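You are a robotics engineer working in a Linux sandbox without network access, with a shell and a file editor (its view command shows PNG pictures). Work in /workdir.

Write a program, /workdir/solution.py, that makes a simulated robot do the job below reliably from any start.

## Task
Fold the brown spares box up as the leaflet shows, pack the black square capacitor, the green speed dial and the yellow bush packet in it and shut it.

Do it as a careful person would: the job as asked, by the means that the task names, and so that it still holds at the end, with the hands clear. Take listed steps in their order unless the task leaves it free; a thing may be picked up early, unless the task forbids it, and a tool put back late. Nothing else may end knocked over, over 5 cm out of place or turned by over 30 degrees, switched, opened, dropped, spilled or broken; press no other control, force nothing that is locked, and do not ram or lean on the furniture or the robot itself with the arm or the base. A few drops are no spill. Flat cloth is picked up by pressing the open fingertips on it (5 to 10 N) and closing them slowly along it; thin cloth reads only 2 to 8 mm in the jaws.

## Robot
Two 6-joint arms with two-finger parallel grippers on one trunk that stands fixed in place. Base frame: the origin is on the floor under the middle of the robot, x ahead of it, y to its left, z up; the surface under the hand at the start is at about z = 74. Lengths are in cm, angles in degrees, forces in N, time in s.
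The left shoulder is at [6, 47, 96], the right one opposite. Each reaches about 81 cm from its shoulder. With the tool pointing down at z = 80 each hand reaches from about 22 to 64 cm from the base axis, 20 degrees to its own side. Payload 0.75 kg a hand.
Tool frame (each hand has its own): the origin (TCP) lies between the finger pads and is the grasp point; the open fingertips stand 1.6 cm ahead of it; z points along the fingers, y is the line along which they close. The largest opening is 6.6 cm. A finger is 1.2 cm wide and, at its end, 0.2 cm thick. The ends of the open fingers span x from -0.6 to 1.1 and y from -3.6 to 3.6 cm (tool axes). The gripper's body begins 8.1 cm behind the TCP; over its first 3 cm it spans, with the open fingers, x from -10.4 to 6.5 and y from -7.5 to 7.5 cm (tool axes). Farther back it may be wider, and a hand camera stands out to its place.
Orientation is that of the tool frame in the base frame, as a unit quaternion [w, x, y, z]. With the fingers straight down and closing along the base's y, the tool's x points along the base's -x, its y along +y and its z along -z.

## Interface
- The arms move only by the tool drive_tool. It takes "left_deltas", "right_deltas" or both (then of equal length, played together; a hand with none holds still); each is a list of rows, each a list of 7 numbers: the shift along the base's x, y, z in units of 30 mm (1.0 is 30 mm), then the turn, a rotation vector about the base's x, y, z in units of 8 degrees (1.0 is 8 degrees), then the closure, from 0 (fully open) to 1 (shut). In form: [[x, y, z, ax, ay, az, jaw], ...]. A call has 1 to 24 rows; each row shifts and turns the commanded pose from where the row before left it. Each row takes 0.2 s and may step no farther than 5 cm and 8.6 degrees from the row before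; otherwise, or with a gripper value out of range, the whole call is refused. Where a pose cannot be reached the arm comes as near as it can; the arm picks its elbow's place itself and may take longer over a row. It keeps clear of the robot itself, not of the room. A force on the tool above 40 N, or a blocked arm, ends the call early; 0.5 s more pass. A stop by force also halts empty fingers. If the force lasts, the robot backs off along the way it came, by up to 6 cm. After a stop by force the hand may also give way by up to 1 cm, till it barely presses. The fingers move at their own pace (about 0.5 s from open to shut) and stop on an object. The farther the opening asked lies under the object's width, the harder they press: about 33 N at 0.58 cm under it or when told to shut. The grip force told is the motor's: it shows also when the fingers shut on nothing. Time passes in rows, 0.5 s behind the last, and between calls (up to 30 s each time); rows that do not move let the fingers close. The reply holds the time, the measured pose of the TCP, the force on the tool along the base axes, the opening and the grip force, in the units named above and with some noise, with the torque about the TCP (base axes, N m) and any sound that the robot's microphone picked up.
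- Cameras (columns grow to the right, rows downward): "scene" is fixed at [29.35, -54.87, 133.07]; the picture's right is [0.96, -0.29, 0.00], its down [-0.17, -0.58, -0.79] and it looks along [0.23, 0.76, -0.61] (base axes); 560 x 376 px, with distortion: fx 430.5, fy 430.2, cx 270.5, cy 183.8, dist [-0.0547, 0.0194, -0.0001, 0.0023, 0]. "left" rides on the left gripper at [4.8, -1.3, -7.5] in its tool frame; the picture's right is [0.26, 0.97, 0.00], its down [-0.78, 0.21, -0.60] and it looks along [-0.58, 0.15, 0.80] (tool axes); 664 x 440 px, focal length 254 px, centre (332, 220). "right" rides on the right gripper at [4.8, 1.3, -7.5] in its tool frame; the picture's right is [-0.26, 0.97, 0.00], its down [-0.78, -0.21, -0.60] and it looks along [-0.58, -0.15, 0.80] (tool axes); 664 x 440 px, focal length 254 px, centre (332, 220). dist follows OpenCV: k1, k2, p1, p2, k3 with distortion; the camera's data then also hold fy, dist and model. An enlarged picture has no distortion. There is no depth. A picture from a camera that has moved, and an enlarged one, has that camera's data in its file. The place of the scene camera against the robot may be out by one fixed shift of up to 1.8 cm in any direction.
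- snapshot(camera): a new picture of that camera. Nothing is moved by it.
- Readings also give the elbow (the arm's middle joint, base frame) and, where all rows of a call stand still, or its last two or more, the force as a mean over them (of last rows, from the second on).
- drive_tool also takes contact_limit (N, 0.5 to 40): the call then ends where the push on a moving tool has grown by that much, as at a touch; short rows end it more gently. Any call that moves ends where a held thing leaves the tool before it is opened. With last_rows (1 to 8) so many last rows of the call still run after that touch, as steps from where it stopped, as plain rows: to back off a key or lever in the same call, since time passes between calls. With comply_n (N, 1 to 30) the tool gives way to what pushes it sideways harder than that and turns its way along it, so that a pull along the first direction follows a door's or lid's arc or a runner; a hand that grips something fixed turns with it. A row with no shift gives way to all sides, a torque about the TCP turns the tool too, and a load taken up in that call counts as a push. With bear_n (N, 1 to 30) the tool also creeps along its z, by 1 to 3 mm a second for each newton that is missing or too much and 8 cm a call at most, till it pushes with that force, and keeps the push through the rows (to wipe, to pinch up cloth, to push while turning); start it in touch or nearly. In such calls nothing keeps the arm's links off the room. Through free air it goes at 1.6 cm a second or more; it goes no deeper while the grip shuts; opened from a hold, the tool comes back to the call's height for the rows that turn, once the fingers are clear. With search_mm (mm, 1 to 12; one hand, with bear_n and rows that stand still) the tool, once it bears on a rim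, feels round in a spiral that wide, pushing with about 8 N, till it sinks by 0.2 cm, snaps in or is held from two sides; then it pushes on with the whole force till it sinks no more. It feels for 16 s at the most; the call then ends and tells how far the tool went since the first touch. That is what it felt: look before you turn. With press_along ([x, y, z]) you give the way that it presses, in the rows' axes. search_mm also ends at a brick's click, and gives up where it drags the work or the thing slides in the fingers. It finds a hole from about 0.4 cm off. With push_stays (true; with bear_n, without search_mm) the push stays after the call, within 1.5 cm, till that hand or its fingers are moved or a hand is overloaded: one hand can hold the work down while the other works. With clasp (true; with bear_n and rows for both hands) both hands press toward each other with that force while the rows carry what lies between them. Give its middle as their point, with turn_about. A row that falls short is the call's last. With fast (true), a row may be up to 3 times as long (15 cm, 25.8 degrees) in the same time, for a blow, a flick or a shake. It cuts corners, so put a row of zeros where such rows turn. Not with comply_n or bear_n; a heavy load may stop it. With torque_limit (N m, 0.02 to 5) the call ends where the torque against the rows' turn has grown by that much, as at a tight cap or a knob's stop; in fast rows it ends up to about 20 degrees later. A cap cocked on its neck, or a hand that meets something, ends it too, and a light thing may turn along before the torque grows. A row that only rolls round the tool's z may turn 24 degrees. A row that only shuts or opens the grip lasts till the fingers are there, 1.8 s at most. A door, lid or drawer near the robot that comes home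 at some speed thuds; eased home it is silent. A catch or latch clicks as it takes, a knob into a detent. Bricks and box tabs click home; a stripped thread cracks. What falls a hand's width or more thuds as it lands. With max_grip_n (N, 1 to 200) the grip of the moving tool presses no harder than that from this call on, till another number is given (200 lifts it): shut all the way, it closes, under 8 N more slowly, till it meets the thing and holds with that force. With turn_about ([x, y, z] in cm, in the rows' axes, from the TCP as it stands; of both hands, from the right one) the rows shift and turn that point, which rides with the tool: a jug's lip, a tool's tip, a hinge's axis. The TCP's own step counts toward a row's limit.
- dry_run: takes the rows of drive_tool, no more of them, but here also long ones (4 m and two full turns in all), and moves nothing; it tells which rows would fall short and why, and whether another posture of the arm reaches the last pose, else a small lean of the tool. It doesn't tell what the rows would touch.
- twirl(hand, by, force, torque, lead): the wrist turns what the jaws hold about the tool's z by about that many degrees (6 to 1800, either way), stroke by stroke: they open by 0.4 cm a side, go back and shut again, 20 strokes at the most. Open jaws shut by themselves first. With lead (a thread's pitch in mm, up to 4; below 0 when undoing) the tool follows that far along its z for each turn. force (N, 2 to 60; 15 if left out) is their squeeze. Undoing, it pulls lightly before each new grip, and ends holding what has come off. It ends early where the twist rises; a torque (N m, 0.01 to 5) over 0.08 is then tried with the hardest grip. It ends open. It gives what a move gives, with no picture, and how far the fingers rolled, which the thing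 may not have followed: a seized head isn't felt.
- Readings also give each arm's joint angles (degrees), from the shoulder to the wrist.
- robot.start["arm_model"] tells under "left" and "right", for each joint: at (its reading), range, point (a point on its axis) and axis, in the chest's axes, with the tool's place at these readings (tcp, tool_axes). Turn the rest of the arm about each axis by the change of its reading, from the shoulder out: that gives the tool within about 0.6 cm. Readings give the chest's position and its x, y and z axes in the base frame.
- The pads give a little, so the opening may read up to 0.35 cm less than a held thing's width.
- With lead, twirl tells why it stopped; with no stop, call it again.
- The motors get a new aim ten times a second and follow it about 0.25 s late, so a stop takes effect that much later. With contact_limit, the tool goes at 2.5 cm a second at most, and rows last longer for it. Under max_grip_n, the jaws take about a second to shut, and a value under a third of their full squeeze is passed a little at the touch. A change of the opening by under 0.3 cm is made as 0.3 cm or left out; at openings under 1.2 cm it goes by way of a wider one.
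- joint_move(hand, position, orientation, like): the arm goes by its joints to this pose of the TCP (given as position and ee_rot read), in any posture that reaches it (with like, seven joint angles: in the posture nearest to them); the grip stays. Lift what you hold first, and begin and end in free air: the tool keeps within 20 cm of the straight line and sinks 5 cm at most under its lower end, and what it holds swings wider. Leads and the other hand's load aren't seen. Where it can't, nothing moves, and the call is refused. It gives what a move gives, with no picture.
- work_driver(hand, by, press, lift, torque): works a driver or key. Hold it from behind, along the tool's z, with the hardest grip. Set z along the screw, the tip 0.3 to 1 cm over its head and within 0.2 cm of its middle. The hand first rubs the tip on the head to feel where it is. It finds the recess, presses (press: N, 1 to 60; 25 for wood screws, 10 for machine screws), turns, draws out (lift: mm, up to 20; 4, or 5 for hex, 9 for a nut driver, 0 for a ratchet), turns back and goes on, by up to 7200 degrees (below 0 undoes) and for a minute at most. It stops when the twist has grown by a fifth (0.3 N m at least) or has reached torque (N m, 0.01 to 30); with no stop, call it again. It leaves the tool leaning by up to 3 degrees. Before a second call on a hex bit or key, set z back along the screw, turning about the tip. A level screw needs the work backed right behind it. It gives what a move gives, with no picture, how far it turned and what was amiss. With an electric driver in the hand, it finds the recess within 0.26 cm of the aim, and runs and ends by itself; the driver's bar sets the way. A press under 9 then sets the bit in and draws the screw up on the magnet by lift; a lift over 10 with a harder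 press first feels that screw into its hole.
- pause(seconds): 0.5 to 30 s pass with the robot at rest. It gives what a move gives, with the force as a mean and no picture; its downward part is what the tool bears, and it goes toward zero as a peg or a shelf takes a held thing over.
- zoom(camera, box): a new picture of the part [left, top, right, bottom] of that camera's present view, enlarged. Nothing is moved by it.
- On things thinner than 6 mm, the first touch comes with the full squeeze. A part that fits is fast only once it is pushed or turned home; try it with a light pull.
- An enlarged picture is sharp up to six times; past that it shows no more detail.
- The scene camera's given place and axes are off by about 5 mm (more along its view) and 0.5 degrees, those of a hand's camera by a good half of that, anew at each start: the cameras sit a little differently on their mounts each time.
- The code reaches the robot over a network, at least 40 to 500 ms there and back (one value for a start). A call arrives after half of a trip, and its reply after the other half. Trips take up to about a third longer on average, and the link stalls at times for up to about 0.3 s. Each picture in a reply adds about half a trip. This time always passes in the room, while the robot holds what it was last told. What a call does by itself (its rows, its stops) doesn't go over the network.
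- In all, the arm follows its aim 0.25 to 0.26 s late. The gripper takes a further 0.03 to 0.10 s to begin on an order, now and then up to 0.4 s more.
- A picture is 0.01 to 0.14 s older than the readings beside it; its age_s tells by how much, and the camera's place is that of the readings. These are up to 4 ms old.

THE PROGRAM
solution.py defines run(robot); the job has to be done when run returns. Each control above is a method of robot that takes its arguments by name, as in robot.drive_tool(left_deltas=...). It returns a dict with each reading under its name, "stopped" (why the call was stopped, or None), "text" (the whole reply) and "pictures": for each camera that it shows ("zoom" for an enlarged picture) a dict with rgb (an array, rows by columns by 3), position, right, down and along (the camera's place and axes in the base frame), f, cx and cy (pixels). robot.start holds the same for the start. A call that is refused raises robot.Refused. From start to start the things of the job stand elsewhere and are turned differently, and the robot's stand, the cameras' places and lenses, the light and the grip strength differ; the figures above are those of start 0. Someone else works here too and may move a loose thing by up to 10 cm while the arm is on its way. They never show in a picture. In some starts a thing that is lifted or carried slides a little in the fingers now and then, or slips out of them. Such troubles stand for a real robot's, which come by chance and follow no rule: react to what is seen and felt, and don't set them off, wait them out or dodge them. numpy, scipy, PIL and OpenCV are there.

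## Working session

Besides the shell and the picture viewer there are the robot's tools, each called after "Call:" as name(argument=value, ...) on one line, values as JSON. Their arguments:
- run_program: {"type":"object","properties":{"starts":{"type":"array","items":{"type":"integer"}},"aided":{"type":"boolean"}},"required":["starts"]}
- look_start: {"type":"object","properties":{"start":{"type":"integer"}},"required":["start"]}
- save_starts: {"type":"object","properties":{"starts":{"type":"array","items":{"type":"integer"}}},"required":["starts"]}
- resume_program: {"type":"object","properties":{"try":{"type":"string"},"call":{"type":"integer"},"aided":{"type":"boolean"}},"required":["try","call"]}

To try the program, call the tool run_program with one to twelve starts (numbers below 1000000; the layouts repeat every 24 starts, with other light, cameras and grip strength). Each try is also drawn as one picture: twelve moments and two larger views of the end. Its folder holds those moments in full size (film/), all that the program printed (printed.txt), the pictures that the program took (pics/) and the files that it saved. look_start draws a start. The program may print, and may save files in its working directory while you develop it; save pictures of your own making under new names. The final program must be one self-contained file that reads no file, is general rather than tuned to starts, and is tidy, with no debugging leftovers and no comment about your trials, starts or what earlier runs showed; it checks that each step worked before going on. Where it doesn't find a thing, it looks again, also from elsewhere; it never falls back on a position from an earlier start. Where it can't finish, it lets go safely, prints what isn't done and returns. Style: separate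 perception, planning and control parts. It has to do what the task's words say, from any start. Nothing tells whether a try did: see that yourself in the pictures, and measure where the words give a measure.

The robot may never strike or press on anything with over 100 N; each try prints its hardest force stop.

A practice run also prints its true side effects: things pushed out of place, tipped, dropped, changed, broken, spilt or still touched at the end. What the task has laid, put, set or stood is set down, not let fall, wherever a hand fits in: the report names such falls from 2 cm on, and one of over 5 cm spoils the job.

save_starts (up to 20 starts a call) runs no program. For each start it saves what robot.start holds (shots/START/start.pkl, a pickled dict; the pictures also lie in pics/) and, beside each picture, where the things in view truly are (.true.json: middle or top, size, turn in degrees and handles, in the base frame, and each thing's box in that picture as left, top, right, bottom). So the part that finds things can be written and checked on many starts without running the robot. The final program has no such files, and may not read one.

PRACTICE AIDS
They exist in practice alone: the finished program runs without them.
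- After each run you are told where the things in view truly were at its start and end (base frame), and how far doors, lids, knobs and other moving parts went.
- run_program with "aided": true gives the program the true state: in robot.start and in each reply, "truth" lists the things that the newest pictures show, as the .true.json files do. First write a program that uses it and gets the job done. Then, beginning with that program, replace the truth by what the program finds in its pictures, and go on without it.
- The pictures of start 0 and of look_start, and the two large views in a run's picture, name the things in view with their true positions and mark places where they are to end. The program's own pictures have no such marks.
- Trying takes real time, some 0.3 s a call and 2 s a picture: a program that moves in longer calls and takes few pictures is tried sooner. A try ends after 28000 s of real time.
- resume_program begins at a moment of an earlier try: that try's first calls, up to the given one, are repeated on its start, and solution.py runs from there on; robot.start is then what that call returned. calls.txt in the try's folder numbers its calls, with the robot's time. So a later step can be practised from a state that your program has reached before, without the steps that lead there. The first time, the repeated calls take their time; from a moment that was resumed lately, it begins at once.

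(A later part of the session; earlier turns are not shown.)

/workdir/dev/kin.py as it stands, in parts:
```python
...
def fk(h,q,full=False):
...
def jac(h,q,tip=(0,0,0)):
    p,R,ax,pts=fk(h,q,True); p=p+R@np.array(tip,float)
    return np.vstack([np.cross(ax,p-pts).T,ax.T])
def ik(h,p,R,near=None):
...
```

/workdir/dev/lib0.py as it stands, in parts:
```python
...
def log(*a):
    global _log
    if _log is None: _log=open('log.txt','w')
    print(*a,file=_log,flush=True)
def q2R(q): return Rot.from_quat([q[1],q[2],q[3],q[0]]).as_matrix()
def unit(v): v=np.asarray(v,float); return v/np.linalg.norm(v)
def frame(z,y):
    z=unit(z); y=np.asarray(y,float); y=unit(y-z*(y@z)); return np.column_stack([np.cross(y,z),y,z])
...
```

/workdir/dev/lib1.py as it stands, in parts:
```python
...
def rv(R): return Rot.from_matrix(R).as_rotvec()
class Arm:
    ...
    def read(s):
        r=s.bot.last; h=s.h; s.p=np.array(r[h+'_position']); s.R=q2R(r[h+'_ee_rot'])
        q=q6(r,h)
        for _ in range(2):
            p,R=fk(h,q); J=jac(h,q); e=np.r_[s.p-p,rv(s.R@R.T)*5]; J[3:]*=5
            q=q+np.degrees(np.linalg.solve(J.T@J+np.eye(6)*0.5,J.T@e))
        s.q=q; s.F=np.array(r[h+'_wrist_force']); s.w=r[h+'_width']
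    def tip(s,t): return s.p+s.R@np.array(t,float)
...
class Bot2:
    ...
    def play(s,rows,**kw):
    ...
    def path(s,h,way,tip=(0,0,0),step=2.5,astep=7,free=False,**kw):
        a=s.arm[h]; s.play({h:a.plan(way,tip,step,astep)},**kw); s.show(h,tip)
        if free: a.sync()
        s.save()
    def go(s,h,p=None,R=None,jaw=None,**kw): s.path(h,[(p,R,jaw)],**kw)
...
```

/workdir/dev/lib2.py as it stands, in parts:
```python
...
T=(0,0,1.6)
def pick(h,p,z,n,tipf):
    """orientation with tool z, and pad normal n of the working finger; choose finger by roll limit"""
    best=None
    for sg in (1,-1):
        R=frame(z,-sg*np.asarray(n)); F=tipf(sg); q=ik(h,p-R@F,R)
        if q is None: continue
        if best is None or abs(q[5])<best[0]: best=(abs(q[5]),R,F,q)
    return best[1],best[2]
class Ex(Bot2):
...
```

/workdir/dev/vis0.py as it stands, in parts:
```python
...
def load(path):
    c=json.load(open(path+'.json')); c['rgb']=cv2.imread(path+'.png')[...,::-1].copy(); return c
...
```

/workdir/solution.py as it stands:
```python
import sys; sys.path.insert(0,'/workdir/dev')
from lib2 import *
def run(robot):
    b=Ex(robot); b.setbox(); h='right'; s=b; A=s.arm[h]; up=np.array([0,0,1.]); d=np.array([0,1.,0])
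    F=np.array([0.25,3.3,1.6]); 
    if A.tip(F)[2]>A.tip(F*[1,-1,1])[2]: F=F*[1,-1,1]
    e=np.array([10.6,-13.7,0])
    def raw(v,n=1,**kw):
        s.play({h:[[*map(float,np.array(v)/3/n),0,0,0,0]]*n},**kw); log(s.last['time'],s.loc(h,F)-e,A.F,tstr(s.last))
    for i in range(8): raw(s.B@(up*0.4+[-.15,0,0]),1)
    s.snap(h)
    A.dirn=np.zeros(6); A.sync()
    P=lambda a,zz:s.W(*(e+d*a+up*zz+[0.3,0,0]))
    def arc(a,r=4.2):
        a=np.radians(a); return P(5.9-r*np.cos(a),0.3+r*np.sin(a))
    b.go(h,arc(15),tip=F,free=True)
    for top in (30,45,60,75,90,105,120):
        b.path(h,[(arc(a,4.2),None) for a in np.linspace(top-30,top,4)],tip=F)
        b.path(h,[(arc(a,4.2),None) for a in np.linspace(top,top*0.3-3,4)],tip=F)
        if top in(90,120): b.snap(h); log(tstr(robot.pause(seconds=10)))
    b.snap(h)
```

Call:
resume_program(try="019_start15", call=26, aided=true)

```text
start 15: the program ran to its end; ended at 85 s after 29 calls; force stops 0; side effects: parcel right side is still touched; picture: runs/020_start15/film.png
truly, at the start (base frame, cm): brown spares box middle [36.2, 13.9, 74.1], turned -3.0 degrees; black square capacitor middle [59.9, 21.8, 74.9], turned -24.0 degrees; brown spares box inside top [36.2, 14.1, 74.3], turned -3.0 degrees; green speed dial middle [61.3, 13.7, 74.9], turned 66.0 degrees; yellow bush packet middle [58.9, 0.2, 74.9], turned 102.0 degrees; brown spares box inner wall middle [35.2, -2.8, 74.1], turned to -0.0 degrees (shut 90.0, open 0.0); brown spares box wall top middle [35.4, 0.1, 74.1], turned to -0.0 degrees (shut 90.0, open 0.0); brown spares box front wall middle [35.6, 3.1, 74.1], turned to -0.0 degrees (shut 90.0, open 0.0); brown spares box back wall middle [36.8, 24.7, 74.1], turned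 to -0.0 degrees (shut 90.0, open 0.0); brown spares box left front ear middle [24.8, 3.8, 74.1], turned to -0.0 degrees (shut 90.0, open 0.0); brown spares box right front ear middle [46.3, 2.6, 74.1], turned to -0.0 degrees (shut 90.0, open 0.0); brown spares box left back ear middle [26.1, 25.3, 74.1], turned to 0.0 degrees (shut 90.0, open 0.0); brown spares box right back ear middle [47.6, 24.0, 74.1], turned to 0.0 degrees (shut 90.0, open 0.0); brown spares box left side middle [25.4, 14.6, 74.1], turned to -0.0 degrees (shut 90.0, open 0.0); brown spares box lid middle [37.5, 35.0, 74.1], turned to 0.0 degrees (shut 90.0, open 0.0); brown spares box right side middle [47.0, 13.3, 74.1], turned to -0.0 degrees (shut 90.0, open 0.0)
truly, at the end (base frame, cm): brown spares box middle [37.3, 13.5, 74.1], turned -1.0 degrees; black square capacitor middle [59.9, 21.8, 74.9], turned -24.0 degrees; brown spares box inside top [37.3, 13.7, 74.3], turned -1.0 degrees; green speed dial middle [61.3, 13.7, 74.9], turned 66.0 degrees; yellow bush packet middle [58.9, 0.2, 74.9], turned 102.0 degrees; brown spares box right side middle [48.1, 13.2, 74.1], turned to -0.0 degrees (shut 90.0, open 0.0); brown spares box right front ear middle [47.9, 2.5, 74.2], turned to 0.0 degrees (shut 90.0, open 0.0); brown spares box right back ear middle [48.4, 24.0, 74.2], turned to 0.0 degrees (shut 90.0, open 0.0); brown spares box back wall middle [37.6, 24.3, 74.1], turned to 0.0 degrees (shut 90.0, open 0.0); brown spares box front wall middle [37.1, 2.7, 74.2], turned to -0.0 degrees (shut 90.0, open 0.0); brown spares box wall top middle [37.0, -0.3, 74.2], turned to -0.0 degrees (shut 90.0, open 0.0); brown spares box inner wall middle [37.0, -3.3, 74.2], turned to -0.0 degrees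 (shut 90.0, open 0.0); brown spares box right lid wing middle [47.6, 34.7, 74.2], turned to 0.0 degrees (shut 90.0, open 0.0); brown spares box lid middle [37.8, 34.6, 74.2], turned to -0.0 degrees (shut 90.0, open 0.0); brown spares box left side middle [26.5, 13.7, 74.2], turned to -0.0 degrees (shut 90.0, open 0.0); brown spares box left back ear middle [26.8, 24.5, 74.2], turned to 0.0 degrees (shut 90.0, open 0.0)
truly, parts that move: brown spares box inner wall turns from 90 (shut) to 0 (open) degrees: -0 at the start, -0 to -0 on the way, -0 at the end; brown spares box wall top turns from 90 (shut) to 0 (open) degrees: -0 at the start, -0 to -0 on the way, -0 at the end; brown spares box front wall turns from 90 (shut) to 0 (open) degrees: -0 at the start, -0 to -0 on the way, -0 at the end; brown spares box back wall turns from 90 (shut) to 0 (open) degrees: -0 at the start, -0 to -0 on the way, 0 at the end; brown spares box left front ear turns from 90 (shut) to 0 (open) degrees: -0 at the start, -0 to -0 on the way, 0 at the end; brown spares box right front ear turns from 90 (shut) to 0 (open) degrees: -0 at the start, -0 to 11.9 on the way, 0 at the end; brown spares box left back ear turns from 90 (shut) to 0 (open) degrees: 0 at the start, 0 to 0 on the way, 0 at the end; brown spares box right back ear turns from 90 (shut) to 0 (open) degrees: 0 at the start, 0 to 0 on the way, 0 at the end
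```

```bash
cd /workdir; d=$(ls -d runs/*|tail -1); cat $d/log.txt | cut -c1-260 | tail -40
```

```text
33.3 [ 1.34 -0.1   0.63] [ 2.6 -5.7 -2.7] box[37.2, 13.5, 74.1] y-1.0 t0 RFE=4
34.2 [1.42 0.04 1.41] [ 5.9 -4.2 -3. ] box[37.3, 13.5, 74.1] y-1.0 t0 RFE=12
35.0 [-1.69  2.78  2.15] [ 3.5  4.3 -3.3] box[37.3, 13.5, 74.1] y-1.0 t0
35.9 [-1.5   2.49  2.52] [ 4.6  4.3 -3.1] box[37.3, 13.5, 74.1] y-1.0 t0
36.8 [-1.5   2.49  2.85] [ 3.4  3.4 -3.9] box[37.3, 13.5, 74.1] y-1.0 t0
37.8 [-1.65  2.53  3.51] [ 4.3  3.8 -3.5] box[37.3, 13.5, 74.1] y-1.0 t0
38.7 [-1.7   2.45  3.98] [ 4.3  4.1 -3.6] box[37.3, 13.5, 74.1] y-1.0 t0
39.7 [-1.87  2.48  4.29] [ 4.3  4.  -3.1] box[37.3, 13.5, 74.1] y-1.0 t0
  snap right box[37.3, 13.5, 74.1] y-1.0 t0
r 41.0 [47.65  1.51 76.94] e [-0.24  0.05  1.56] [ 0.5 -0.8 -0.1] F [-3.8 -3.2  1.8] w 6.59 | box[37.3, 13.5, 74.1] y-1.0 t0
r 42.7 [47.98  1.99 75.98] e [ 0.08  0.11 -0.42] [0.  0.7 0.3] F [ 0.   1.4 -3.3] w 6.59 | box[37.3, 13.5, 74.1] y-1.0 t0
r 44.2 [47.7   1.46 74.67] e [-0.19  0.12 -0.07] [0.2 0.4 0.3] F [-0.9 -0.8  1. ] w 6.59 | box[37.3, 13.5, 74.1] y-1.0 t0
r 45.8 [47.87  2.66 76.88] e [-0.04  0.12 -0.39] [0.  0.8 0.5] F [ 0.  -0.2 -3.1] w 6.59 | box[37.3, 13.5, 74.1] y-1.0 t0
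r 47.3 [47.78  1.5  75.06] e [-0.11  0.12 -0.  ] [0.3 0.6 0.4] F [-0.5  0.   1.4] w 6.59 | box[37.3, 13.5, 74.1] y-1.0 t0
r 48.8 [47.93  3.75 77.92] e [ 0.    0.34 -0.02] [0.3 0.3 0.5] F [-4.6 -3.4  1.9] w 6.59 | box[37.3, 13.5, 74.1] y-1.0 t0
r 50.2 [47.85  1.62 75.35] e [-0.04  0.17 -0.03] [0.1 0.4 0.8] F [1.4 0.1 1.8] w 6.59 | box[37.3, 13.5, 74.1] y-1.0 t0
r 51.7 [47.97  4.66 78.14] e [ 0.03  0.24 -0.22] [0.4 0.  0.4] F [-4.3 -3.7  1.1] w 6.59 | box[37.3, 13.5, 74.1] y-1.0 t0
r 53.2 [47.68  1.48 75.32] e [-0.21 -0.08 -0.39] [0.  0.4 0.5] F [1.7 0.9 0.6] w 6.59 | box[37.3, 13.5, 74.1] y-1.0 t0
r 54.8 [48.04  5.65 78.28] e [ 0.07  0.14 -0.22] [0.5 0.1 0.3] F [-4.4 -4.1  2.4] w 6.59 | box[37.3, 13.5, 74.1] y-1.0 t0
r 56.3 [47.79  1.48 75.21] e [-0.11 -0.2  -0.8 ] [-0.5  1.   0.6] F [ 2.8  2.4 -0.2] w 6.59 | box[37.3, 13.5, 74.1] y-1.0 t0
  snap right box[37.3, 13.5, 74.1] y-1.0 t0
box[37.3, 13.5, 74.1] y-1.0 t0
r 68.8 [47.86  6.67 78.25] e [-0.12  0.07 -0.1 ] [0.2 0.5 0.3] F [-5.7 -4.6  1.6] w 6.59 | box[37.3, 13.5, 74.1] y-1.0 t0
r 70.4 [47.94  1.73 75.78] e [ 0.04 -0.09 -0.52] [-0.2  0.8  0.4] F [ 5.1  4.3 -4.4] w 6.59 | box[37.3, 13.5, 74.1] y-1.0 t0
r 72.1 [48.2   7.73 77.9 ] e [ 0.2   0.12 -0.03] [0.1 0.2 0.5] F [-6.9 -4.9  0.8] w 6.59 | box[37.3, 13.5, 74.1] y-1.0 t0
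r 73.5 [48.16  1.82 75.92] e [ 0.26 -0.17 -0.67] [-0.1  0.8  0.1] F [ 5.8  3.4 -2.8] w 6.59 | box[37.3, 13.5, 74.1] y-1.0 t0
  snap right box[37.3, 13.5, 74.1] y-1.0 t0
box[37.3, 13.5, 74.1] y-1.0 t0
  snap right box[37.3, 13.5, 74.1] y-1.0 t0
```

```bash
cd /workdir
cat runs/009_start0/solution.py; python -c "
import pickle
D=pickle.load(open('runs/009_start0/D.pkl','rb')); print(type(D),len(D)); d=D[5]; print(type(d), d if not isinstance(d,(tuple,list)) else [ (x if not isinstance(x,dict) else {k:v for k,v in x.items() if k not in('truth','text','pictures')}) for x in d])"
```

```text
import sys; sys.path.insert(0,'/workdir/dev')
from lib0 import *
from kin import *
def run(robot):
    b=Bot(robot); o,B=boxframe(robot.start); W=lambda *p:o+B@np.array(p,float)
    b.go('left',[35,50,105])
    # gripper views
    cam=robot.start['pictures']['scene']; al=cam['along']; 
    b.go('right',[35,-4,102],frame([0,0,-1],[0.96,-0.29,0]))
    robot.zoom(camera='scene',box=[110,0,330,200])
    b.go('right',[35,-4,102],frame([0,0,-1],[0.29,0.96,0]))
    robot.zoom(camera='scene',box=[110,0,330,200])
    b.go('right',[20,-30,110],frame([0,0,-1],[0,1,0]))
    b.go('right',[10,-20,125],frame([0.3,0.3,-1],[0,1,0]))
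    for bx in ([140,250,320,350],[140,190,320,290],[140,130,320,230]): robot.zoom(camera='scene',box=bx)
    rng=np.random.default_rng(0); D=[]
    b.go('right',[30,-25,100],frame([0,0,-1],[0,1,0]))
    for h,c in (('left',[36,18,86]),('right',[34,-4,86])):
        if h=='right': b.go('left',[35,45,100],frame([0,0,-1],[0,1,0]))
        for k in range(10):
            p=np.array(c)+rng.uniform(-1,1,3)*[6,8,4]
            rad=p-SHO[h]; rad[2]=0; rad=unit(rad)
            z=rad*rng.uniform(0.0,0.8)+np.cross([0,0,1],rad)*rng.uniform(-.4,.4)+[0,0,-1]
            R=frame(z,rot([0,0,1],rng.uniform(-60,60))@np.cross([0,0,1],rad))
            r=b.go(h,p,R); pic=robot.snapshot(camera=h)
            D.append((h,b.cmd[h],{k:v for k,v in r.items() if k not in('pictures','truth')},'big'))
            for j in range(6):
                p=p+unit(rng.normal(size=3))*rng.choice([0.2,0.5,1.0])
                r=b.go(h,p,R); D.append((h,b.cmd[h],{k:v for k,v in r.items() if k not in('pictures','truth')},'small'))
    pickle.dump(D,open('D.pkl','wb'))
<class 'list'> 140
<class 'tuple'> ['left', (array([37.41173389, 15.23395657, 81.73884178]), array([[-0.97878385, -0.0910411 ,  0.1835584 ],
       [-0.06165772,  0.98521092,  0.15986794],
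       [-0.1953983 ,  0.14515837, -0.96992193]])), {'stopped': None, 'time': 27.2, 'left_position': [37.16, 15.45, 81.05], 'left_ee_rot': [0.093, -0.037, 0.991, 0.087], 'left_wrist_force': [3.6, -3.7, -2.3], 'left_torque': [0.06, 0.08, 0.06], 'left_width': 6.59, 'left_grasp_force': 0.1, 'left_joint angles': [51.9, 31.6, 0.0, 95.5, -17.5, 56.1, 66.4], 'left_elbow': [18.82, 30.7, 118.4], 'right_position': [29.86, -25.07, 100.78], 'right_ee_rot': [0.001, 0.0, 1.0, 0.006], 'right_wrist_force': [-0.7, -0.5, 0.4], 'right_torque': [-0.06, 0.06, 0.0], 'right_width': 6.59, 'right_grasp_force': 0.0, 'right_joint angles': [42.3, -6.0, 0.0, 107.0, 0.5, 78.5, 42.2], 'right_elbow': [7.99, -45.1, 126.49], "left joints allow a turn about the tool's z of": [240.0, -110.0], 'chest position': [-0.01, 0.01, 96.0], 'chest axes': [[1.0, 0.0, 0.0], [0.0, 1.0, 0.0], [0.0, 0.0, 1.0]]}, 'small']
```

```bash
cd /workdir; cat > dev/t.py <<'EOF'
import sys; sys.path.insert(0,'/workdir/dev')
from lib0 import *
from kin import *
D=pickle.load(open('runs/009_start0/D.pkl','rb'))
for h in ('left','right'):
    E=[];TF=[];TT=[];Q=[];FF=[];JJ=[];Tq=[]
    for hh,(p,R),r,k in D:
        if hh!=h: continue
        q=ik(h,np.array(r[h+'_position']),q2R(r[h+'_ee_rot'])); qc=ik(h,p,R)
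        J=jac(h,q); J[:3]/=100
        E.append(qc-q); Q.append(q); FF.append(r[h+'_wrist_force']); Tq.append(r[h+'_torque']); JJ.append(J)
        TF.append(-J[:3].T@r[h+'_wrist_force']); TT.append(-J[3:].T@r[h+'_torque'])
    E,TF,TT,Q=map(np.array,(E,TF,TT,Q))
    if h=='left':
        for i in range(21): print(E[i],TF[i],TF[i]+TT[i],np.diff(Q,axis=0,prepend=Q[:1])[i].round(1))
    g=np.arange(len(E))//7
    dm=lambda X:X-np.array([X[g==k].mean(0) for k in g])
    e,a,b=dm(np.radians(E)),dm(TF),dm(TT)
    for j in range(6):
        X=np.c_[a[:,j],b[:,j]]; c,*_=np.linalg.lstsq(X,e[:,j],rcond=None); print(h,j,1/c,np.degrees(e[:,j].std()).round(2),np.degrees((e[:,j]-X@c).std()).round(2))
EOF
python dev/t.py
```

```text
[-0.06  0.73 -0.97  0.54  0.05 -0.23] [ 0.23 -0.46 -1.33 -0.08 -0.74  0.  ] [ 0.21 -0.4  -1.27 -0.09 -0.67  0.  ] [0. 0. 0. 0. 0. 0.]
[-0.22  0.66 -0.71  0.43 -0.37 -0.6 ] [ 0.31  0.15 -0.84  0.02 -0.65 -0.  ] [ 0.36  0.08 -0.91 -0.02 -0.73 -0.03] [-0.4  0.3 -0.2  0.   0.  -0.1]
[ 0.02  0.65 -0.05  0.45 -0.36 -0.18] [ 0.16  0.54  0.46  0.13  0.09 -0.  ] [ 0.17  0.42  0.35  0.11 -0.02  0.02] [-0.   0.8  0.1 -0.3 -1.5  0.4]
[ 0.04  0.6  -0.27  0.5  -0.37 -0.33] [ 0.12  0.4  -0.16  0.04 -0.27  0.  ] [ 0.16  0.34 -0.22  0.02 -0.34 -0.02] [ 0.1  0.3 -0.1 -0.   0.1  0.3]
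[ 0.   -0.89 -0.14  0.63  0.11 -0.56] [ 0.05 -0.36  1.39  0.17  1.07  0.  ] [ 0.   -0.25  1.5   0.2   1.19  0.02] [ 0.  -0.2  0.9 -0.   0.2 -0. ]
[-0.28 -0.9  -0.08  0.49 -0.27 -0.49] [-0.02 -0.25  1.39  0.15  1.03  0.  ] [ 0.04 -0.34  1.29  0.09  0.92 -0.03] [-0.  -0.3  1.1 -0.  -0.5 -0.1]
[-0.22 -0.23 -0.56  0.46 -0.21 -0.62] [-0.22 -0.01  0.16 -0.06  0.13  0.  ] [-0.19 -0.1   0.07 -0.05  0.03 -0.01] [-0.5 -0.  -0.  -0.  -0.3 -0.2]
[ 0.36 -0.84  0.31 -1.95 -0.7   1.93] [ 0.49 -0.38  0.78  0.04  0.52 -0.  ] [ 0.5  -0.29  0.87  0.06  0.62  0.02] [ -18.3  -19.    23.1   35.3  -33.5 -124.2]
[ 0.34 -0.73 -0.46 -2.1  -0.65  2.15] [ 0.09 -1.09 -0.9   0.07 -0.25  0.  ] [ 0.11 -0.99 -0.8   0.06 -0.15  0.  ] [-0.5 -0.1  0.1  0.4  0.7 -0.9]
[ 0.25 -0.86 -0.34 -1.85 -0.61  1.69] [ 0.08 -1.38 -0.92  0.07 -0.21  0.  ] [ 0.09 -1.28 -0.82  0.07 -0.1   0.01] [-0.2 -0.7 -0.  -0.4  0.7  0.4]
[ 0.11 -0.83  0.36 -1.63 -0.59  1.46] [ 0.03 -0.74  0.74 -0.03  0.52  0.  ] [ 0.03 -0.61  0.88 -0.01  0.65  0.03] [-0.1 -1.   0.  -0.1  0.3 -0. ]
[ 0.24 -0.86 -0.23 -1.96 -0.63  2.06] [ 0.17 -1.03 -0.54  0.06 -0.06  0.  ] [ 0.22 -0.97 -0.48  0.06  0.02 -0.02] [-0.1 -0.4 -0.  -0.3  1.   0.2]
[ 0.28 -0.81 -0.47 -1.69 -0.67  1.65] [ 0.02 -1.33 -1.07  0.07 -0.29 -0.  ] [ 0.04 -1.26 -1.    0.11 -0.21  0.02] [-0.8 -0.1 -0.2  0.2  0.7 -0.6]
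[ 0.73 -0.87  0.51 -2.09 -0.82  2.38] [ 0.29 -0.64  0.87  0.01  0.61 -0.  ] [ 0.36 -0.55  0.96 -0.03  0.71 -0.05] [ 0.3 -1.7  0.4 -0.7  0.4  0.9]
[ 0.57  0.4   0.08 -1.15 -1.38  1.62] [-0.23  0.38  0.2  -0.05 -0.06  0.  ] [-0.3   0.32  0.14  0.   -0.14  0.04] [ 12.6   5.2   2.4  31.3  -5.8 -40.2]
[ 0.72 -0.06 -0.32 -1.88 -1.05  2.19] [ 0.   -0.09 -0.45  0.05 -0.15 -0.  ] [ 0.08  0.01 -0.36  0.02 -0.03 -0.03] [ 0.3  0.1 -0.1 -1.4  0.   2. ]
[ 0.67 -0.51 -0.38 -1.87 -0.95  2.13] [-0.1  -0.97 -1.1   0.11 -0.29 -0.  ] [ 0.02 -0.9  -1.02  0.05 -0.15 -0.06] [ 0.  -0.  -0.4 -1.9  0.6  2.1]
[ 0.39  0.21 -0.24 -1.12 -1.39  1.46] [-0.66 -0.04 -0.83  0.02 -0.51  0.  ] [-0.72 -0.03 -0.83  0.06 -0.53  0.06] [-0.2 -0.  -0.2  0.9  0.2 -1.4]
[ 0.38  0.32  0.06 -0.88 -1.43  1.09] [ 0.08  0.45 -0.22  0.03 -0.14  0.  ] [ 0.07  0.45 -0.22  0.04 -0.14  0.01] [-0.7  0.1 -0.   1.3  0.1 -1.8]
[ 0.47  0.31 -0.37 -1.55 -1.26  1.89] [-0.5  -0.08 -0.97  0.05 -0.51  0.  ] [-0.47 -0.01 -0.9   0.06 -0.42  0.01] [-0.1  0.4  0.   0.6 -0.1 -0.7]
[ 0.29 -0.19  0.42 -0.83 -1.21  1.04] [-0.06  0.04  0.54 -0.07  0.18 -0.  ] [ 0.01  0.11  0.62 -0.05  0.31  0.01] [-0.4 -0.  -0.   0.1  0.1 -0.5]
left 0 [369.76 752.77] 0.15 0.14
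left 1 [117.91  33.27] 0.4 0.37
left 2 [ 152.3  -574.57] 0.31 0.12
left 3 [108.53  18.43] 0.42 0.41
left 4 [-1440.47    30.26] 0.17 0.09
left 5 [-7.77e+16 -2.78e+01] 0.45 0.45
right 0 [894.34 641.59] 0.11 0.11
right 1 [91.14 20.11] 0.52 0.42
right 2 [133.35 108.78] 0.39 0.16
right 3 [-82.57  21.33] 0.24 0.22
right 4 [-909.85   34.82] 0.24 0.16
right 5 [-1.45e+18 -3.98e+01] 0.27 0.27
```

```bash
cd /workdir; cat > dev/t.py <<'EOF'
import sys; sys.path.insert(0,'/workdir/dev')
from lib0 import *
from kin import *
D=pickle.load(open('runs/009_start0/D.pkl','rb'))
for h in ('left','right'):
    E=[];Q=[];FF=[];JJ=[];Tq=[]
    for hh,(p,R),r,k in D:
        if hh!=h: continue
        q=ik(h,np.array(r[h+'_position']),q2R(r[h+'_ee_rot'])); qc=ik(h,p,R)
        J=jac(h,q); J[:3]/=100
        E.append(np.radians(qc-q)); Q.append(q); FF.append(r[h+'_wrist_force']); Tq.append(r[h+'_torque']); JJ.append(J)
    E,Q,FF,Tq,JJ=map(np.array,(E,Q,FF,Tq,JJ))
    g=np.arange(len(E))//7
    dm=lambda X:X-np.array([X[g==k].mean(0) for k in g])
    for lam in (0,1e-3,1e-2,3e-2):
      for w in (0.01,0.03,0.1,0.3,1):
        S=np.diag([1,1,1,w,w,w])
        M=np.array([-S@np.linalg.solve((S@J)@(S@J).T+lam*np.eye(6),S@J) for J in JJ])
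        X=dm(M*E[:,None,:]); 
        c,*_=np.linalg.lstsq(X[:,:3].reshape(-1,6),dm(FF).ravel(),rcond=None)
        if h=='left' or w==1: print(h,lam,w,c.round(0),dm(FF).std().round(2),(dm(FF)-X[:,:3]@c).std().round(2),dm(Tq).std().round(3),(dm(Tq)-X[:,3:]@c).std().round(3))
EOF
python dev/t.py
```

```text
left 0 0.01 [14. 55. 59. -1. 13.  0.] 1.39 0.57 0.047 0.222
left 0 0.03 [14. 55. 59. -1. 13.  0.] 1.39 0.57 0.047 0.222
left 0 0.1 [14. 55. 59. -1. 13.  0.] 1.39 0.57 0.047 0.222
left 0 0.3 [14. 55. 59. -1. 13.  0.] 1.39 0.57 0.047 0.222
left 0 1 [14. 55. 59. -1. 13.  0.] 1.39 0.57 0.047 0.222
left 0.001 0.01 [ 24.  44. 129. 104.  83. 146.] 1.39 0.69 0.047 0.048
left 0.001 0.03 [ 14.  50. 112.  28. 109.  21.] 1.39 0.61 0.047 0.098
left 0.001 0.1 [21. 56. 71. -7. 27. -7.] 1.39 0.57 0.047 0.195
left 0.001 0.3 [19. 57. 63. -1. 13. -2.] 1.39 0.57 0.047 0.215
left 0.001 1 [18. 57. 61.  0. 12. -2.] 1.39 0.57 0.047 0.22
left 0.01 0.01 [ 32.  49. 150. 135.  86. 711.] 1.39 0.68 0.047 0.054
left 0.01 0.03 [ 28.  50. 148. 124.  93. 175.] 1.39 0.67 0.047 0.049
left 0.01 0.1 [ 16.  58. 126.  25. 117.  15.] 1.39 0.6 0.047 0.107
left 0.01 0.3 [23. 65. 89. -7. 34. -8.] 1.39 0.57 0.047 0.188
left 0.01 1 [20. 66. 81. -0. 18. -1.] 1.39 0.56 0.047 0.207
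left 0.03 0.01 [  41.   63.  190.  176.  104. 2197.] 1.39 0.65 0.047 0.057
left 0.03 0.03 [ 39.  63. 189. 171. 107. 378.] 1.39 0.65 0.047 0.054
left 0.03 0.1 [ 25.  68. 180. 112. 128. 107.] 1.39 0.62 0.047 0.063
left 0.03 0.3 [ 27.  81. 138. -13.  78. -18.] 1.39 0.58 0.047 0.16
left 0.03 1 [ 24.  84. 122.  -2.  30.  -2.] 1.39 0.57 0.047 0.199
right 0 1 [34. 51. 55.  1. -6.  2.] 1.91 0.75 0.056 0.275
right 0.001 1 [34. 52. 58.  2. -5.  2.] 1.91 0.74 0.056 0.272
right 0.01 1 [36. 63. 84. 19.  4.  1.] 1.91 0.71 0.056 0.264
right 0.03 1 [ 36.  80. 140.  57.  19.   2.] 1.91 0.7 0.056 0.281
```

```bash
cd /workdir; cat > dev/e11.py <<'EOF'
import sys; sys.path.insert(0,'/workdir/dev')
from lib2 import *
def run(robot):
    b=Ex(robot); b.verbose=False; rng=np.random.default_rng(1); D=[]
    for h,p,z in (('right',[40,-12,74],[0.3,0.4,-1]),('right',[26,-13,74],[0.1,0.1,-1]),('right',[48,-6,74],[0.1,1.1,-1]),('left',[55,35,74],[0.3,-0.1,-1]),('left',[53,28,74],[0,-0.6,-1])):
        A=b.arm[h]; p=np.array(p,float)
        R,F=pick(h,p,z,[1,0,0],lambda sg:np.array([0.25,0,1.6]))
        b.to(h,p+[0,0,12],R,1,tip=F,n=1); b.to(h,p+[0,0,1.5],R,1,tip=F,n=2)
        b.go(h,p,tip=F,step=0.5)
        rad=unit((p-SHO[h])*[1,1,0]); tan=np.cross([0,0,1],rad); up=np.array([0,0,1.])
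        def to(q):
            pa,Ra=fk(h,A.qc); pb,Rb=fk(h,q); A.qc=q
            b.play({h:[[*map(float,(pb-pa)/3/2),*map(float,np.degrees(rv(Rb@Ra.T))/8/2),1]]*2+[[0,0,0,0,0,0,1]]*5})
            D.append((h,len(D)//16,A.qc.copy(),A.q.copy(),A.F.copy(),np.array(b.last[h+'_torque']),F,b.last['stopped']))
        K=np.array([43,265,227,10.4,37,10.4]); q0=A.q.copy(); J=jac(h,q0,F)[:3]/100
        for k in range(16):
            N=rng.uniform(8,22); f=-up*N+rad*N*rng.uniform(-.45,.45)+tan*N*rng.uniform(-.2,.2)
            to(q0+np.degrees(J.T@f/K))
            if k<16 and len(D)<=16: log(f,A.F,A.qc-A.q,A.tip(F))
        to(q0); D.pop(); A.qd=q0.copy(); A.des=fk(h,q0)
        b.go(h,p+[0,0,14],tip=F,free=True)
    pickle.dump(D,open('D.pkl','wb'))
    # keep-out
    b.to('right',[30,-25,100],frame([0,0,-1],[0,1,0]),0,n=1)
    for h,y in (('left',20),('left',5)):
      for tilt,n in ((0,[1,0,0]),(0,[0,1,0]),(25,[1,0,0]),(25,[0,1,0]),(45,[1,0,0]),(45,[0,1,0])):
        t=np.radians(tilt); A=b.arm[h]; o=[]
        for z in (74.5,80,85):
            R,F=pick(h,np.array([30,y,z]),[np.sin(t),0,-np.cos(t)],n,lambda sg:np.array([0,0,1.6]))
            lo,hi=10,40
            for i in range(7):
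                x=(lo+hi)/2; pe=np.array([x,y,z])-R@F; pm=np.array([40,y,z])-R@F
                p0,R0=fk(h,A.qc)
                try:
                    r=robot.dry_run(**{h+'_deltas':[[*map(float,(pm-p0)/3),*map(float,np.degrees(rv(R@R0.T))/8),0],[*map(float,(pe-pm)/3),0,0,0,0]]})['text']
                except Exception as ex: r=str(ex); log(r); break
                if 'body' in r or 'short' in r: lo=x; txt=r
                else: hi=x
            o.append(round(hi,1))
        log(h,y,tilt,n,R[:,0].round(1),o)
    log(txt)
EOF
cp dev/e11.py solution.py
```

```text
(no output)
```

Call:
run_program(starts=[14], aided=true)

```text
start 14: the program crashed; ended at 51 s after 26 calls; force stops 0; side effects: none; picture: runs/021_start14/film.png
truly, at the start (base frame, cm): brown spares box middle [36.4, 18.2, 74.1], turned 22.0 degrees; black square capacitor middle [58.2, 23.1, 74.9], turned 102.0 degrees; brown spares box inside top [36.4, 18.4, 74.3], turned 22.0 degrees; green speed dial middle [57.2, 8.1, 74.9], turned 21.0 degrees; yellow bush packet middle [57.8, 15.1, 74.9], turned 165.0 degrees; brown spares box left front ear middle [30.4, 4.2, 74.1], turned to -0.0 degrees (shut 90.0, open 0.0); brown spares box wall top middle [41.6, 5.4, 74.1], turned to -0.0 degrees (shut 90.0, open 0.0); brown spares box inner wall middle [42.7, 2.7, 74.1], turned to -0.0 degrees (shut 90.0, open 0.0); brown spares box front wall middle [40.5, 8.2, 74.1], turned to -0.0 degrees (shut 90.0, open 0.0); brown spares box left side middle [26.4, 14.2, 74.1], turned to -0.0 degrees (shut 90.0, open 0.0); brown spares box right lid wing middle [37.6, 41.8, 74.1], turned to 0.0 degrees (shut 90.0, open 0.0); brown spares box right back ear middle [42.5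, 32.2, 74.1], turned to 0.0 degrees (shut 90.0, open 0.0); brown spares box lid middle [28.6, 37.9, 74.1], turned to -0.0 degrees (shut 90.0, open 0.0); brown spares box back wall middle [32.4, 28.3, 74.1], turned to -0.0 degrees (shut 90.0, open 0.0); brown spares box lid flap middle [25.0, 47.0, 74.1], turned to 0.0 degrees (shut 90.0, open 0.0); long spacer middle [36.8, 61.5, 78.6], turned 90.0 degrees
truly, at the end (base frame, cm): brown spares box middle [36.4, 18.2, 74.1], turned 22.0 degrees; black square capacitor middle [58.2, 23.1, 74.9], turned 102.0 degrees; brown spares box inside top [36.4, 18.4, 74.3], turned 22.0 degrees; green speed dial middle [57.2, 8.1, 74.9], turned 21.0 degrees; yellow bush packet middle [57.8, 15.1, 74.9], turned 165.0 degrees; brown spares box left front ear middle [30.4, 4.2, 74.1], turned to -0.0 degrees (shut 90.0, open 0.0); small folded grey t-shirt middle [40.3, -26.6, 75.0], turned -91.0 degrees; small folded blue t-shirt middle [40.0, -27.0, 77.1], turned -89.0 degrees; brown spares box inner wall middle [42.7, 2.7, 74.1], turned to -0.0 degrees (shut 90.0, open 0.0); brown spares box wall top middle [41.6, 5.4, 74.1], turned to -0.0 degrees (shut 90.0, open 0.0); brown spares box front wall middle [40.5, 8.2, 74.1], turned to -0.0 degrees (shut 90.0, open 0.0); brown spares box right lid wing middle [37.6, 41.8, 74.1], turned to 0.0 degrees (shut 90.0, open 0.0); brown spares box left side middle [26.4, 14.2, 74.1], turned to -0.0 degrees (shut 90.0, open 0.0); brown spares box right back ear middle [42.5, 32.2, 74.1], turned to 0.0 degrees (shut 90.0, open 0.0); brown spares box lid middle [28.6, 37.9, 74.1], turned to -0.0 degrees (shut 90.0, open 0.0); brown spares box back wall middle [32.4, 28.3, 74.1], turned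 to -0.0 degrees (shut 90.0, open 0.0)
truly, parts that move: brown spares box left front ear turns from 90 (shut) to 0 (open) degrees: -0 at the start, -0 to -0 on the way, -0 at the end; brown spares box wall top turns from 90 (shut) to 0 (open) degrees: -0 at the start, -0 to -0 on the way, -0 at the end; brown spares box inner wall turns from 90 (shut) to 0 (open) degrees: -0 at the start, -0 to -0 on the way, -0 at the end; brown spares box front wall turns from 90 (shut) to 0 (open) degrees: -0 at the start, -0 to -0 on the way, -0 at the end; brown spares box left side turns from 90 (shut) to 0 (open) degrees: -0 at the start, -0 to -0 on the way, -0 at the end; brown spares box right lid wing turns from 90 (shut) to 0 (open) degrees: 0 at the start, 0 to 0 on the way, 0 at the end; brown spares box right back ear turns from 90 (shut) to 0 (open) degrees: 0 at the start, 0 to 0 on the way, 0 at the end; brown spares box lid turns from 90 (shut) to 0 (open) degrees: -0 at the start, -0 to -0 on the way, -0 at the end
Traceback (most recent call last):
  File "solution.py", line 9, in run
    b.go(h,p,tip=F,step=0.5)
    ~~~~^^^^^^^^^^^^^^^^^^^^
  File "/workdir/dev/lib1.py", line 70, in go
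    def go(s,h,p=None,R=None,jaw=None,**kw): s.path(h,[(p,R,jaw)],**kw)
                                             ~~~~~~^^^^^^^^^^^^^^^^^^^^
  File "/workdir/dev/lib1.py", line 67, in path
    a=s.arm[h]; s.play({h:a.plan(way,tip,step,astep)},**kw); s.show(h,tip)
                ~~~~~~^^^^^^^^^^^^^^^^^^^^^^^^^^^^^^^^^^^^^
  File "/workdir/dev/lib1.py", line 65, in play
    if any('out of reach' in l or 'would meet' in l for l in ex): raise RuntimeError('short')
                                                                  ^^^^^^^^^^^^^^^^^^^^^^^^^^^
RuntimeError: short
```

```bash
cd /workdir; d=$(ls -d runs/*|tail -1); cat $d/log.txt | cut -c1-360 | tail -40
```

```text
[  5.83   2.91 -15.17] [-3.5  1.  11.4] [-1.53  1.28  0.2  -0.29  0.66 -0.15] [ 40.14 -11.77  74.12]
[ -2.04  -3.04 -21.28] [11.5 10.  16.5] [-0.39  2.83  1.46  0.74  2.96 -0.33] [ 39.82 -12.14  74.15]
[ -1.39  -0.88 -19.59] [10.   7.4 14.6] [0.34 2.56 1.11 0.32 2.27 0.13] [ 39.8  -12.13  74.15]
[ 1.24  1.46 -8.39] [-3.4 -4.2 11.4] [ 0.08  1.18 -0.17  0.64  0.24 -0.7 ] [ 39.82 -12.08  74.14]
[  2.99   1.66 -12.62] [-3.7 -3.4 14.5] [-0.66  1.58 -0.22 -0.44  0.68 -0.02] [ 39.82 -12.08  74.13]
[ -2.89  -3.78 -14.35] [ 8.6  7.1 10.9] [-0.28  2.26  0.83  0.06  2.49  0.07] [ 39.73 -12.22  74.14]
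[ -2.4   -0.91 -10.85] [ 3.7  0.2 13.1] [ 0.89  1.74  0.43 -0.55  1.28  1.44] [ 39.72 -12.19  74.14]
[ -1.76   1.48 -11.93] [ 0.8 -5.3 14.5] [ 1.61  1.77  0.25  0.77  1.09 -0.39] [ 39.73 -12.21  74.13]
[  2.77   3.36 -21.46] [-4.5 -5.9 25.8] [ 0.45  2.52  0.4  -1.58  0.89  1.61] [ 39.74 -12.17  74.13]
[ -4.13  -1.05 -11.88] [ 7.2  0.8 11.3] [ 1.57  1.94  0.74  1.53  1.7  -1.08] [ 39.72 -12.24  74.14]
[ -4.21  -3.25 -15.22] [10.2  5.6 14.2] [ 0.67  2.37  1.15 -0.06  2.33  0.41] [ 39.7  -12.23  74.14]
[ -0.92   3.57 -18.87] [ 3.3 -6.5 22.9] [ 2.26  2.41  0.57 -0.14  1.28  0.9 ] [ 39.71 -12.2   74.14]
[ 0.25  0.06 -8.55] [-5.1 -6.6 14.9] [ 0.03  1.35  0.01 -0.12  0.18  0.1 ] [ 39.72 -12.17  74.12]
[-0.11  1.68 -8.87] [-2.8 -8.5 15.5] [ 0.8   1.42 -0.39  1.17  0.88 -1.38] [ 39.74 -12.2   74.13]
[ -4.04  -0.98 -16.3 ] [ 9.8  3.4 13.6] [ 1.66  2.55  0.8  -1.    2.18  1.66] [ 39.59 -12.25  74.17]
[ -1.     1.17 -15.13] [ 0.1 -5.  17.2] [1.09 2.21 0.35 0.53 1.04 0.03] [ 39.61 -12.25  74.15]
TXT ["right hand out of reach, approached as far as the arm can: row 3 (row 3: the arm would meet the robot's body; short by 0.4 cm and 0.0 degrees)"]
```

```bash
cd /workdir; python - <<'EOF'
s=open('dev/e11.py').read()
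s=s.replace("('right',[26,-13,74],[0.1,0.1,-1])","('right',[30,-13,74],[0,0.0,-1])")
s=s.replace("            if k<16 and len(D)<=16: log(f,A.F,A.qc-A.q,A.tip(F))\n","")
s=s.replace("        b.go(h,p+[0,0,14],tip=F,free=True)\n    pickle.dump(D,open('D.pkl','wb'))","        b.go(h,p+[0,0,14],tip=F,free=True)\n        pickle.dump(D,open('D.pkl','wb'))")
s=s.replace("K=np.array([43,265,227,10.4,37,10.4])","K=np.array([80,265,227,20,37,20])")
open('dev/e11.py','w').write(s)
EOF
cp dev/e11.py solution.py
```

```text
(no output)
```

Call:
run_program(starts=[14], aided=true)

```text
start 14: the program crashed; ended at 88 s after 44 calls; force stops 1, the hardest at 46 N; side effects: none; picture: runs/022_start14/film.png
truly, at the start (base frame, cm): brown spares box middle [36.4, 18.2, 74.1], turned 22.0 degrees; black square capacitor middle [58.2, 23.1, 74.9], turned 102.0 degrees; brown spares box inside top [36.4, 18.4, 74.3], turned 22.0 degrees; green speed dial middle [57.2, 8.1, 74.9], turned 21.0 degrees; yellow bush packet middle [57.8, 15.1, 74.9], turned 165.0 degrees; brown spares box left front ear middle [30.4, 4.2, 74.1], turned to -0.0 degrees (shut 90.0, open 0.0); brown spares box wall top middle [41.6, 5.4, 74.1], turned to -0.0 degrees (shut 90.0, open 0.0); brown spares box inner wall middle [42.7, 2.7, 74.1], turned to -0.0 degrees (shut 90.0, open 0.0); brown spares box front wall middle [40.5, 8.2, 74.1], turned to -0.0 degrees (shut 90.0, open 0.0); brown spares box left side middle [26.4, 14.2, 74.1], turned to -0.0 degrees (shut 90.0, open 0.0); brown spares box right lid wing middle [37.6, 41.8, 74.1], turned to 0.0 degrees (shut 90.0, open 0.0); brown spares box right back ear middle [42.5, 32.2, 74.1], turned to 0.0 degrees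 (shut 90.0, open 0.0); brown spares box lid middle [28.6, 37.9, 74.1], turned to -0.0 degrees (shut 90.0, open 0.0); brown spares box back wall middle [32.4, 28.3, 74.1], turned to -0.0 degrees (shut 90.0, open 0.0); brown spares box lid flap middle [25.0, 47.0, 74.1], turned to 0.0 degrees (shut 90.0, open 0.0); long spacer middle [36.8, 61.5, 78.6], turned 90.0 degrees
truly, at the end (base frame, cm): brown spares box middle [36.4, 18.2, 74.1], turned 22.0 degrees; black square capacitor middle [58.2, 23.1, 74.9], turned 102.0 degrees; brown spares box inside top [36.4, 18.4, 74.3], turned 22.0 degrees; green speed dial middle [57.2, 8.1, 74.9], turned 21.0 degrees; yellow bush packet middle [57.8, 15.1, 74.9], turned 165.0 degrees; small folded blue t-shirt middle [40.0, -27.0, 77.1], turned -89.0 degrees; brown spares box left front ear middle [30.4, 4.2, 74.1], turned to -0.0 degrees (shut 90.0, open 0.0); small folded grey t-shirt middle [40.3, -26.6, 75.0], turned -91.0 degrees; brown spares box inner wall middle [42.7, 2.7, 74.1], turned to -0.0 degrees (shut 90.0, open 0.0); brown spares box right lid wing middle [37.6, 41.8, 74.1], turned to 0.0 degrees (shut 90.0, open 0.0); brown spares box wall top middle [41.6, 5.4, 74.1], turned to -0.0 degrees (shut 90.0, open 0.0); brown spares box right back ear middle [42.5, 32.2, 74.1], turned to 0.0 degrees (shut 90.0, open 0.0); brown spares box lid middle [28.6, 37.9, 74.1], turned to -0.0 degrees (shut 90.0, open 0.0); brown spares box front wall middle [40.5, 8.2, 74.1], turned to -0.0 degrees (shut 90.0, open 0.0); brown spares box back wall middle [32.4, 28.3, 74.1], turned to -0.0 degrees (shut 90.0, open 0.0); brown spares box lid flap middle [25.0, 47.0, 74.1], turned to 0.0 degrees (shut 90.0, open 0.0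)
truly, parts that move: brown spares box left front ear turns from 90 (shut) to 0 (open) degrees: -0 at the start, -0 to -0 on the way, -0 at the end; brown spares box wall top turns from 90 (shut) to 0 (open) degrees: -0 at the start, -0 to -0 on the way, -0 at the end; brown spares box inner wall turns from 90 (shut) to 0 (open) degrees: -0 at the start, -0 to -0 on the way, -0 at the end; brown spares box front wall turns from 90 (shut) to 0 (open) degrees: -0 at the start, -0 to -0 on the way, -0 at the end; brown spares box left side turns from 90 (shut) to 0 (open) degrees: -0 at the start, -0 to -0 on the way, -0 at the end; brown spares box right lid wing turns from 90 (shut) to 0 (open) degrees: 0 at the start, 0 to 0 on the way, 0 at the end; brown spares box right back ear turns from 90 (shut) to 0 (open) degrees: 0 at the start, 0 to 0 on the way, 0 at the end; brown spares box lid turns from 90 (shut) to 0 (open) degrees: -0 at the start, -0 to -0 on the way, -0 at the end
Traceback (most recent call last):
  File "solution.py", line 8, in run
    b.to(h,p+[0,0,12],R,1,tip=F,n=1); b.to(h,p+[0,0,1.5],R,1,tip=F,n=2)
    ~~~~^^^^^^^^^^^^^^^^^^^^^^^^^^^^
  File "/workdir/dev/lib1.py", line 74, in to
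    s.go(h,p,R,jaw,tip=tip,free=True,**kw)
    ~~~~^^^^^^^^^^^^^^^^^^^^^^^^^^^^^^^^^^
  File "/workdir/dev/lib1.py", line 70, in go
    def go(s,h,p=None,R=None,jaw=None,**kw): s.path(h,[(p,R,jaw)],**kw)
                                             ~~~~~~^^^^^^^^^^^^^^^^^^^^
  File "/workdir/dev/lib1.py", line 67, in path
    a=s.arm[h]; s.play({h:a.plan(way,tip,step,astep)},**kw); s.show(h,tip)
                          ~~~~~~^^^^^^^^^^^^^^^^^^^^
  File "/workdir/dev/lib1.py", line 29, in plan
    if (q<LO).any() or (q>HI).any(): raise RuntimeError(f'limit {s.h} {q}')
                                     ^^^^^^^^^^^^^^^^^^^^^^^^^^^^^^^^^^^^^^
RuntimeError: limit right [  45.76   19.25  111.02   22.05   10.05 -176.35]
```

```bash
cd /workdir; d=$(ls -d runs/*|tail -1); cat $d/log.txt | cut -c1-360 | tail -40; cat > dev/t.py <<'EOF'
import sys; sys.path.insert(0,'/workdir/dev')
from lib0 import *
from kin import *
from scipy.optimize import least_squares
D=pickle.load(open(sys.argv[1]+'/D.pkl','rb'))
g=np.array([d[1] for d in D]); dm=lambda X:X-np.array([X[g==k].mean(0) for k in g])
E=[];JJ=[];FF=[];EQ=[]
for h,k,qc,q,f,t,F,st in D:
    pc,Rc=fk(h,qc); p,R=fk(h,q); E.append(pc+Rc@F-p-R@F); JJ.append(jac(h,q,F)[:3]/100); FF.append(f); EQ.append(qc-q)
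E,JJ,FF,EQ=map(np.array,(E,JJ,FF,EQ))
def res(x):
    K=np.exp(x); 
    return dm(np.array([-np.linalg.solve(J@(J/K).T,e/100) for J,e in zip(JJ,E)])-FF)
r=least_squares(lambda x:np.r_[res(x).ravel(),x-np.log([80,265,227,20,37,20])],np.log([80,265,227,20,37,20]),loss='soft_l1'); K=np.exp(r.x); print(K,dm(FF).std(0),res(r.x).std(0))
for k in np.unique(g):
    i=g==k; J=JJ[i][0]; S=np.linalg.inv(J@(J/K).T)/100; print(D[k*16][0],D[k*16][3].round(0),np.linalg.eigvalsh(S),res(r.x)[i].std(0),(FF[i]+E[i]@S).mean(0))
    tau=-FF[i]@J
    print('   ',[round(np.polyfit(np.radians(EQ[i][:,j]),tau[:,j],1)[0]) for j in range(5)])
EOF
python dev/t.py $d
```

```text
STOP stopped in row 5 (right hand): the force on the tool passed its limit at 46 N (the readings are from after the stop); the commanded pose is now the measured one
TXT ['stops so far: 1, the hardest at 46 N', 'stopped in row 5 (right hand): the force on the tool passed its limit at 46 N (the readings are from after the stop); the commanded pose is now the measured one']
TXT ['stops so far: 1, the hardest at 46 N']
TXT ['stops so far: 1, the hardest at 46 N']
TXT ['stops so far: 1, the hardest at 46 N']
TXT ['stops so far: 1, the hardest at 46 N']
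TXT ['stops so far: 1, the hardest at 46 N']
TXT ['stops so far: 1, the hardest at 46 N']
TXT ['stops so far: 1, the hardest at 46 N']
[ 74.32 274.37 274.25  25.08 115.17  20.02] [6.21 7.02 6.46] [1.09 1.45 3.17]
right [ 45.  34. 110.  22.   9. -64.] [ 2.97  4.7  46.14] [1.16 1.22 1.99] [ 2.51  1.24 -2.64]
    [72, 224, 346, 2, 86]
right [ 55.  33. 105.   0.  42. -35.] [ 3.16  5.78 30.47] [1.01 1.65 4.02] [ 0.8   1.25 -3.08]
    [63, 214, 356, 30, 108]
```

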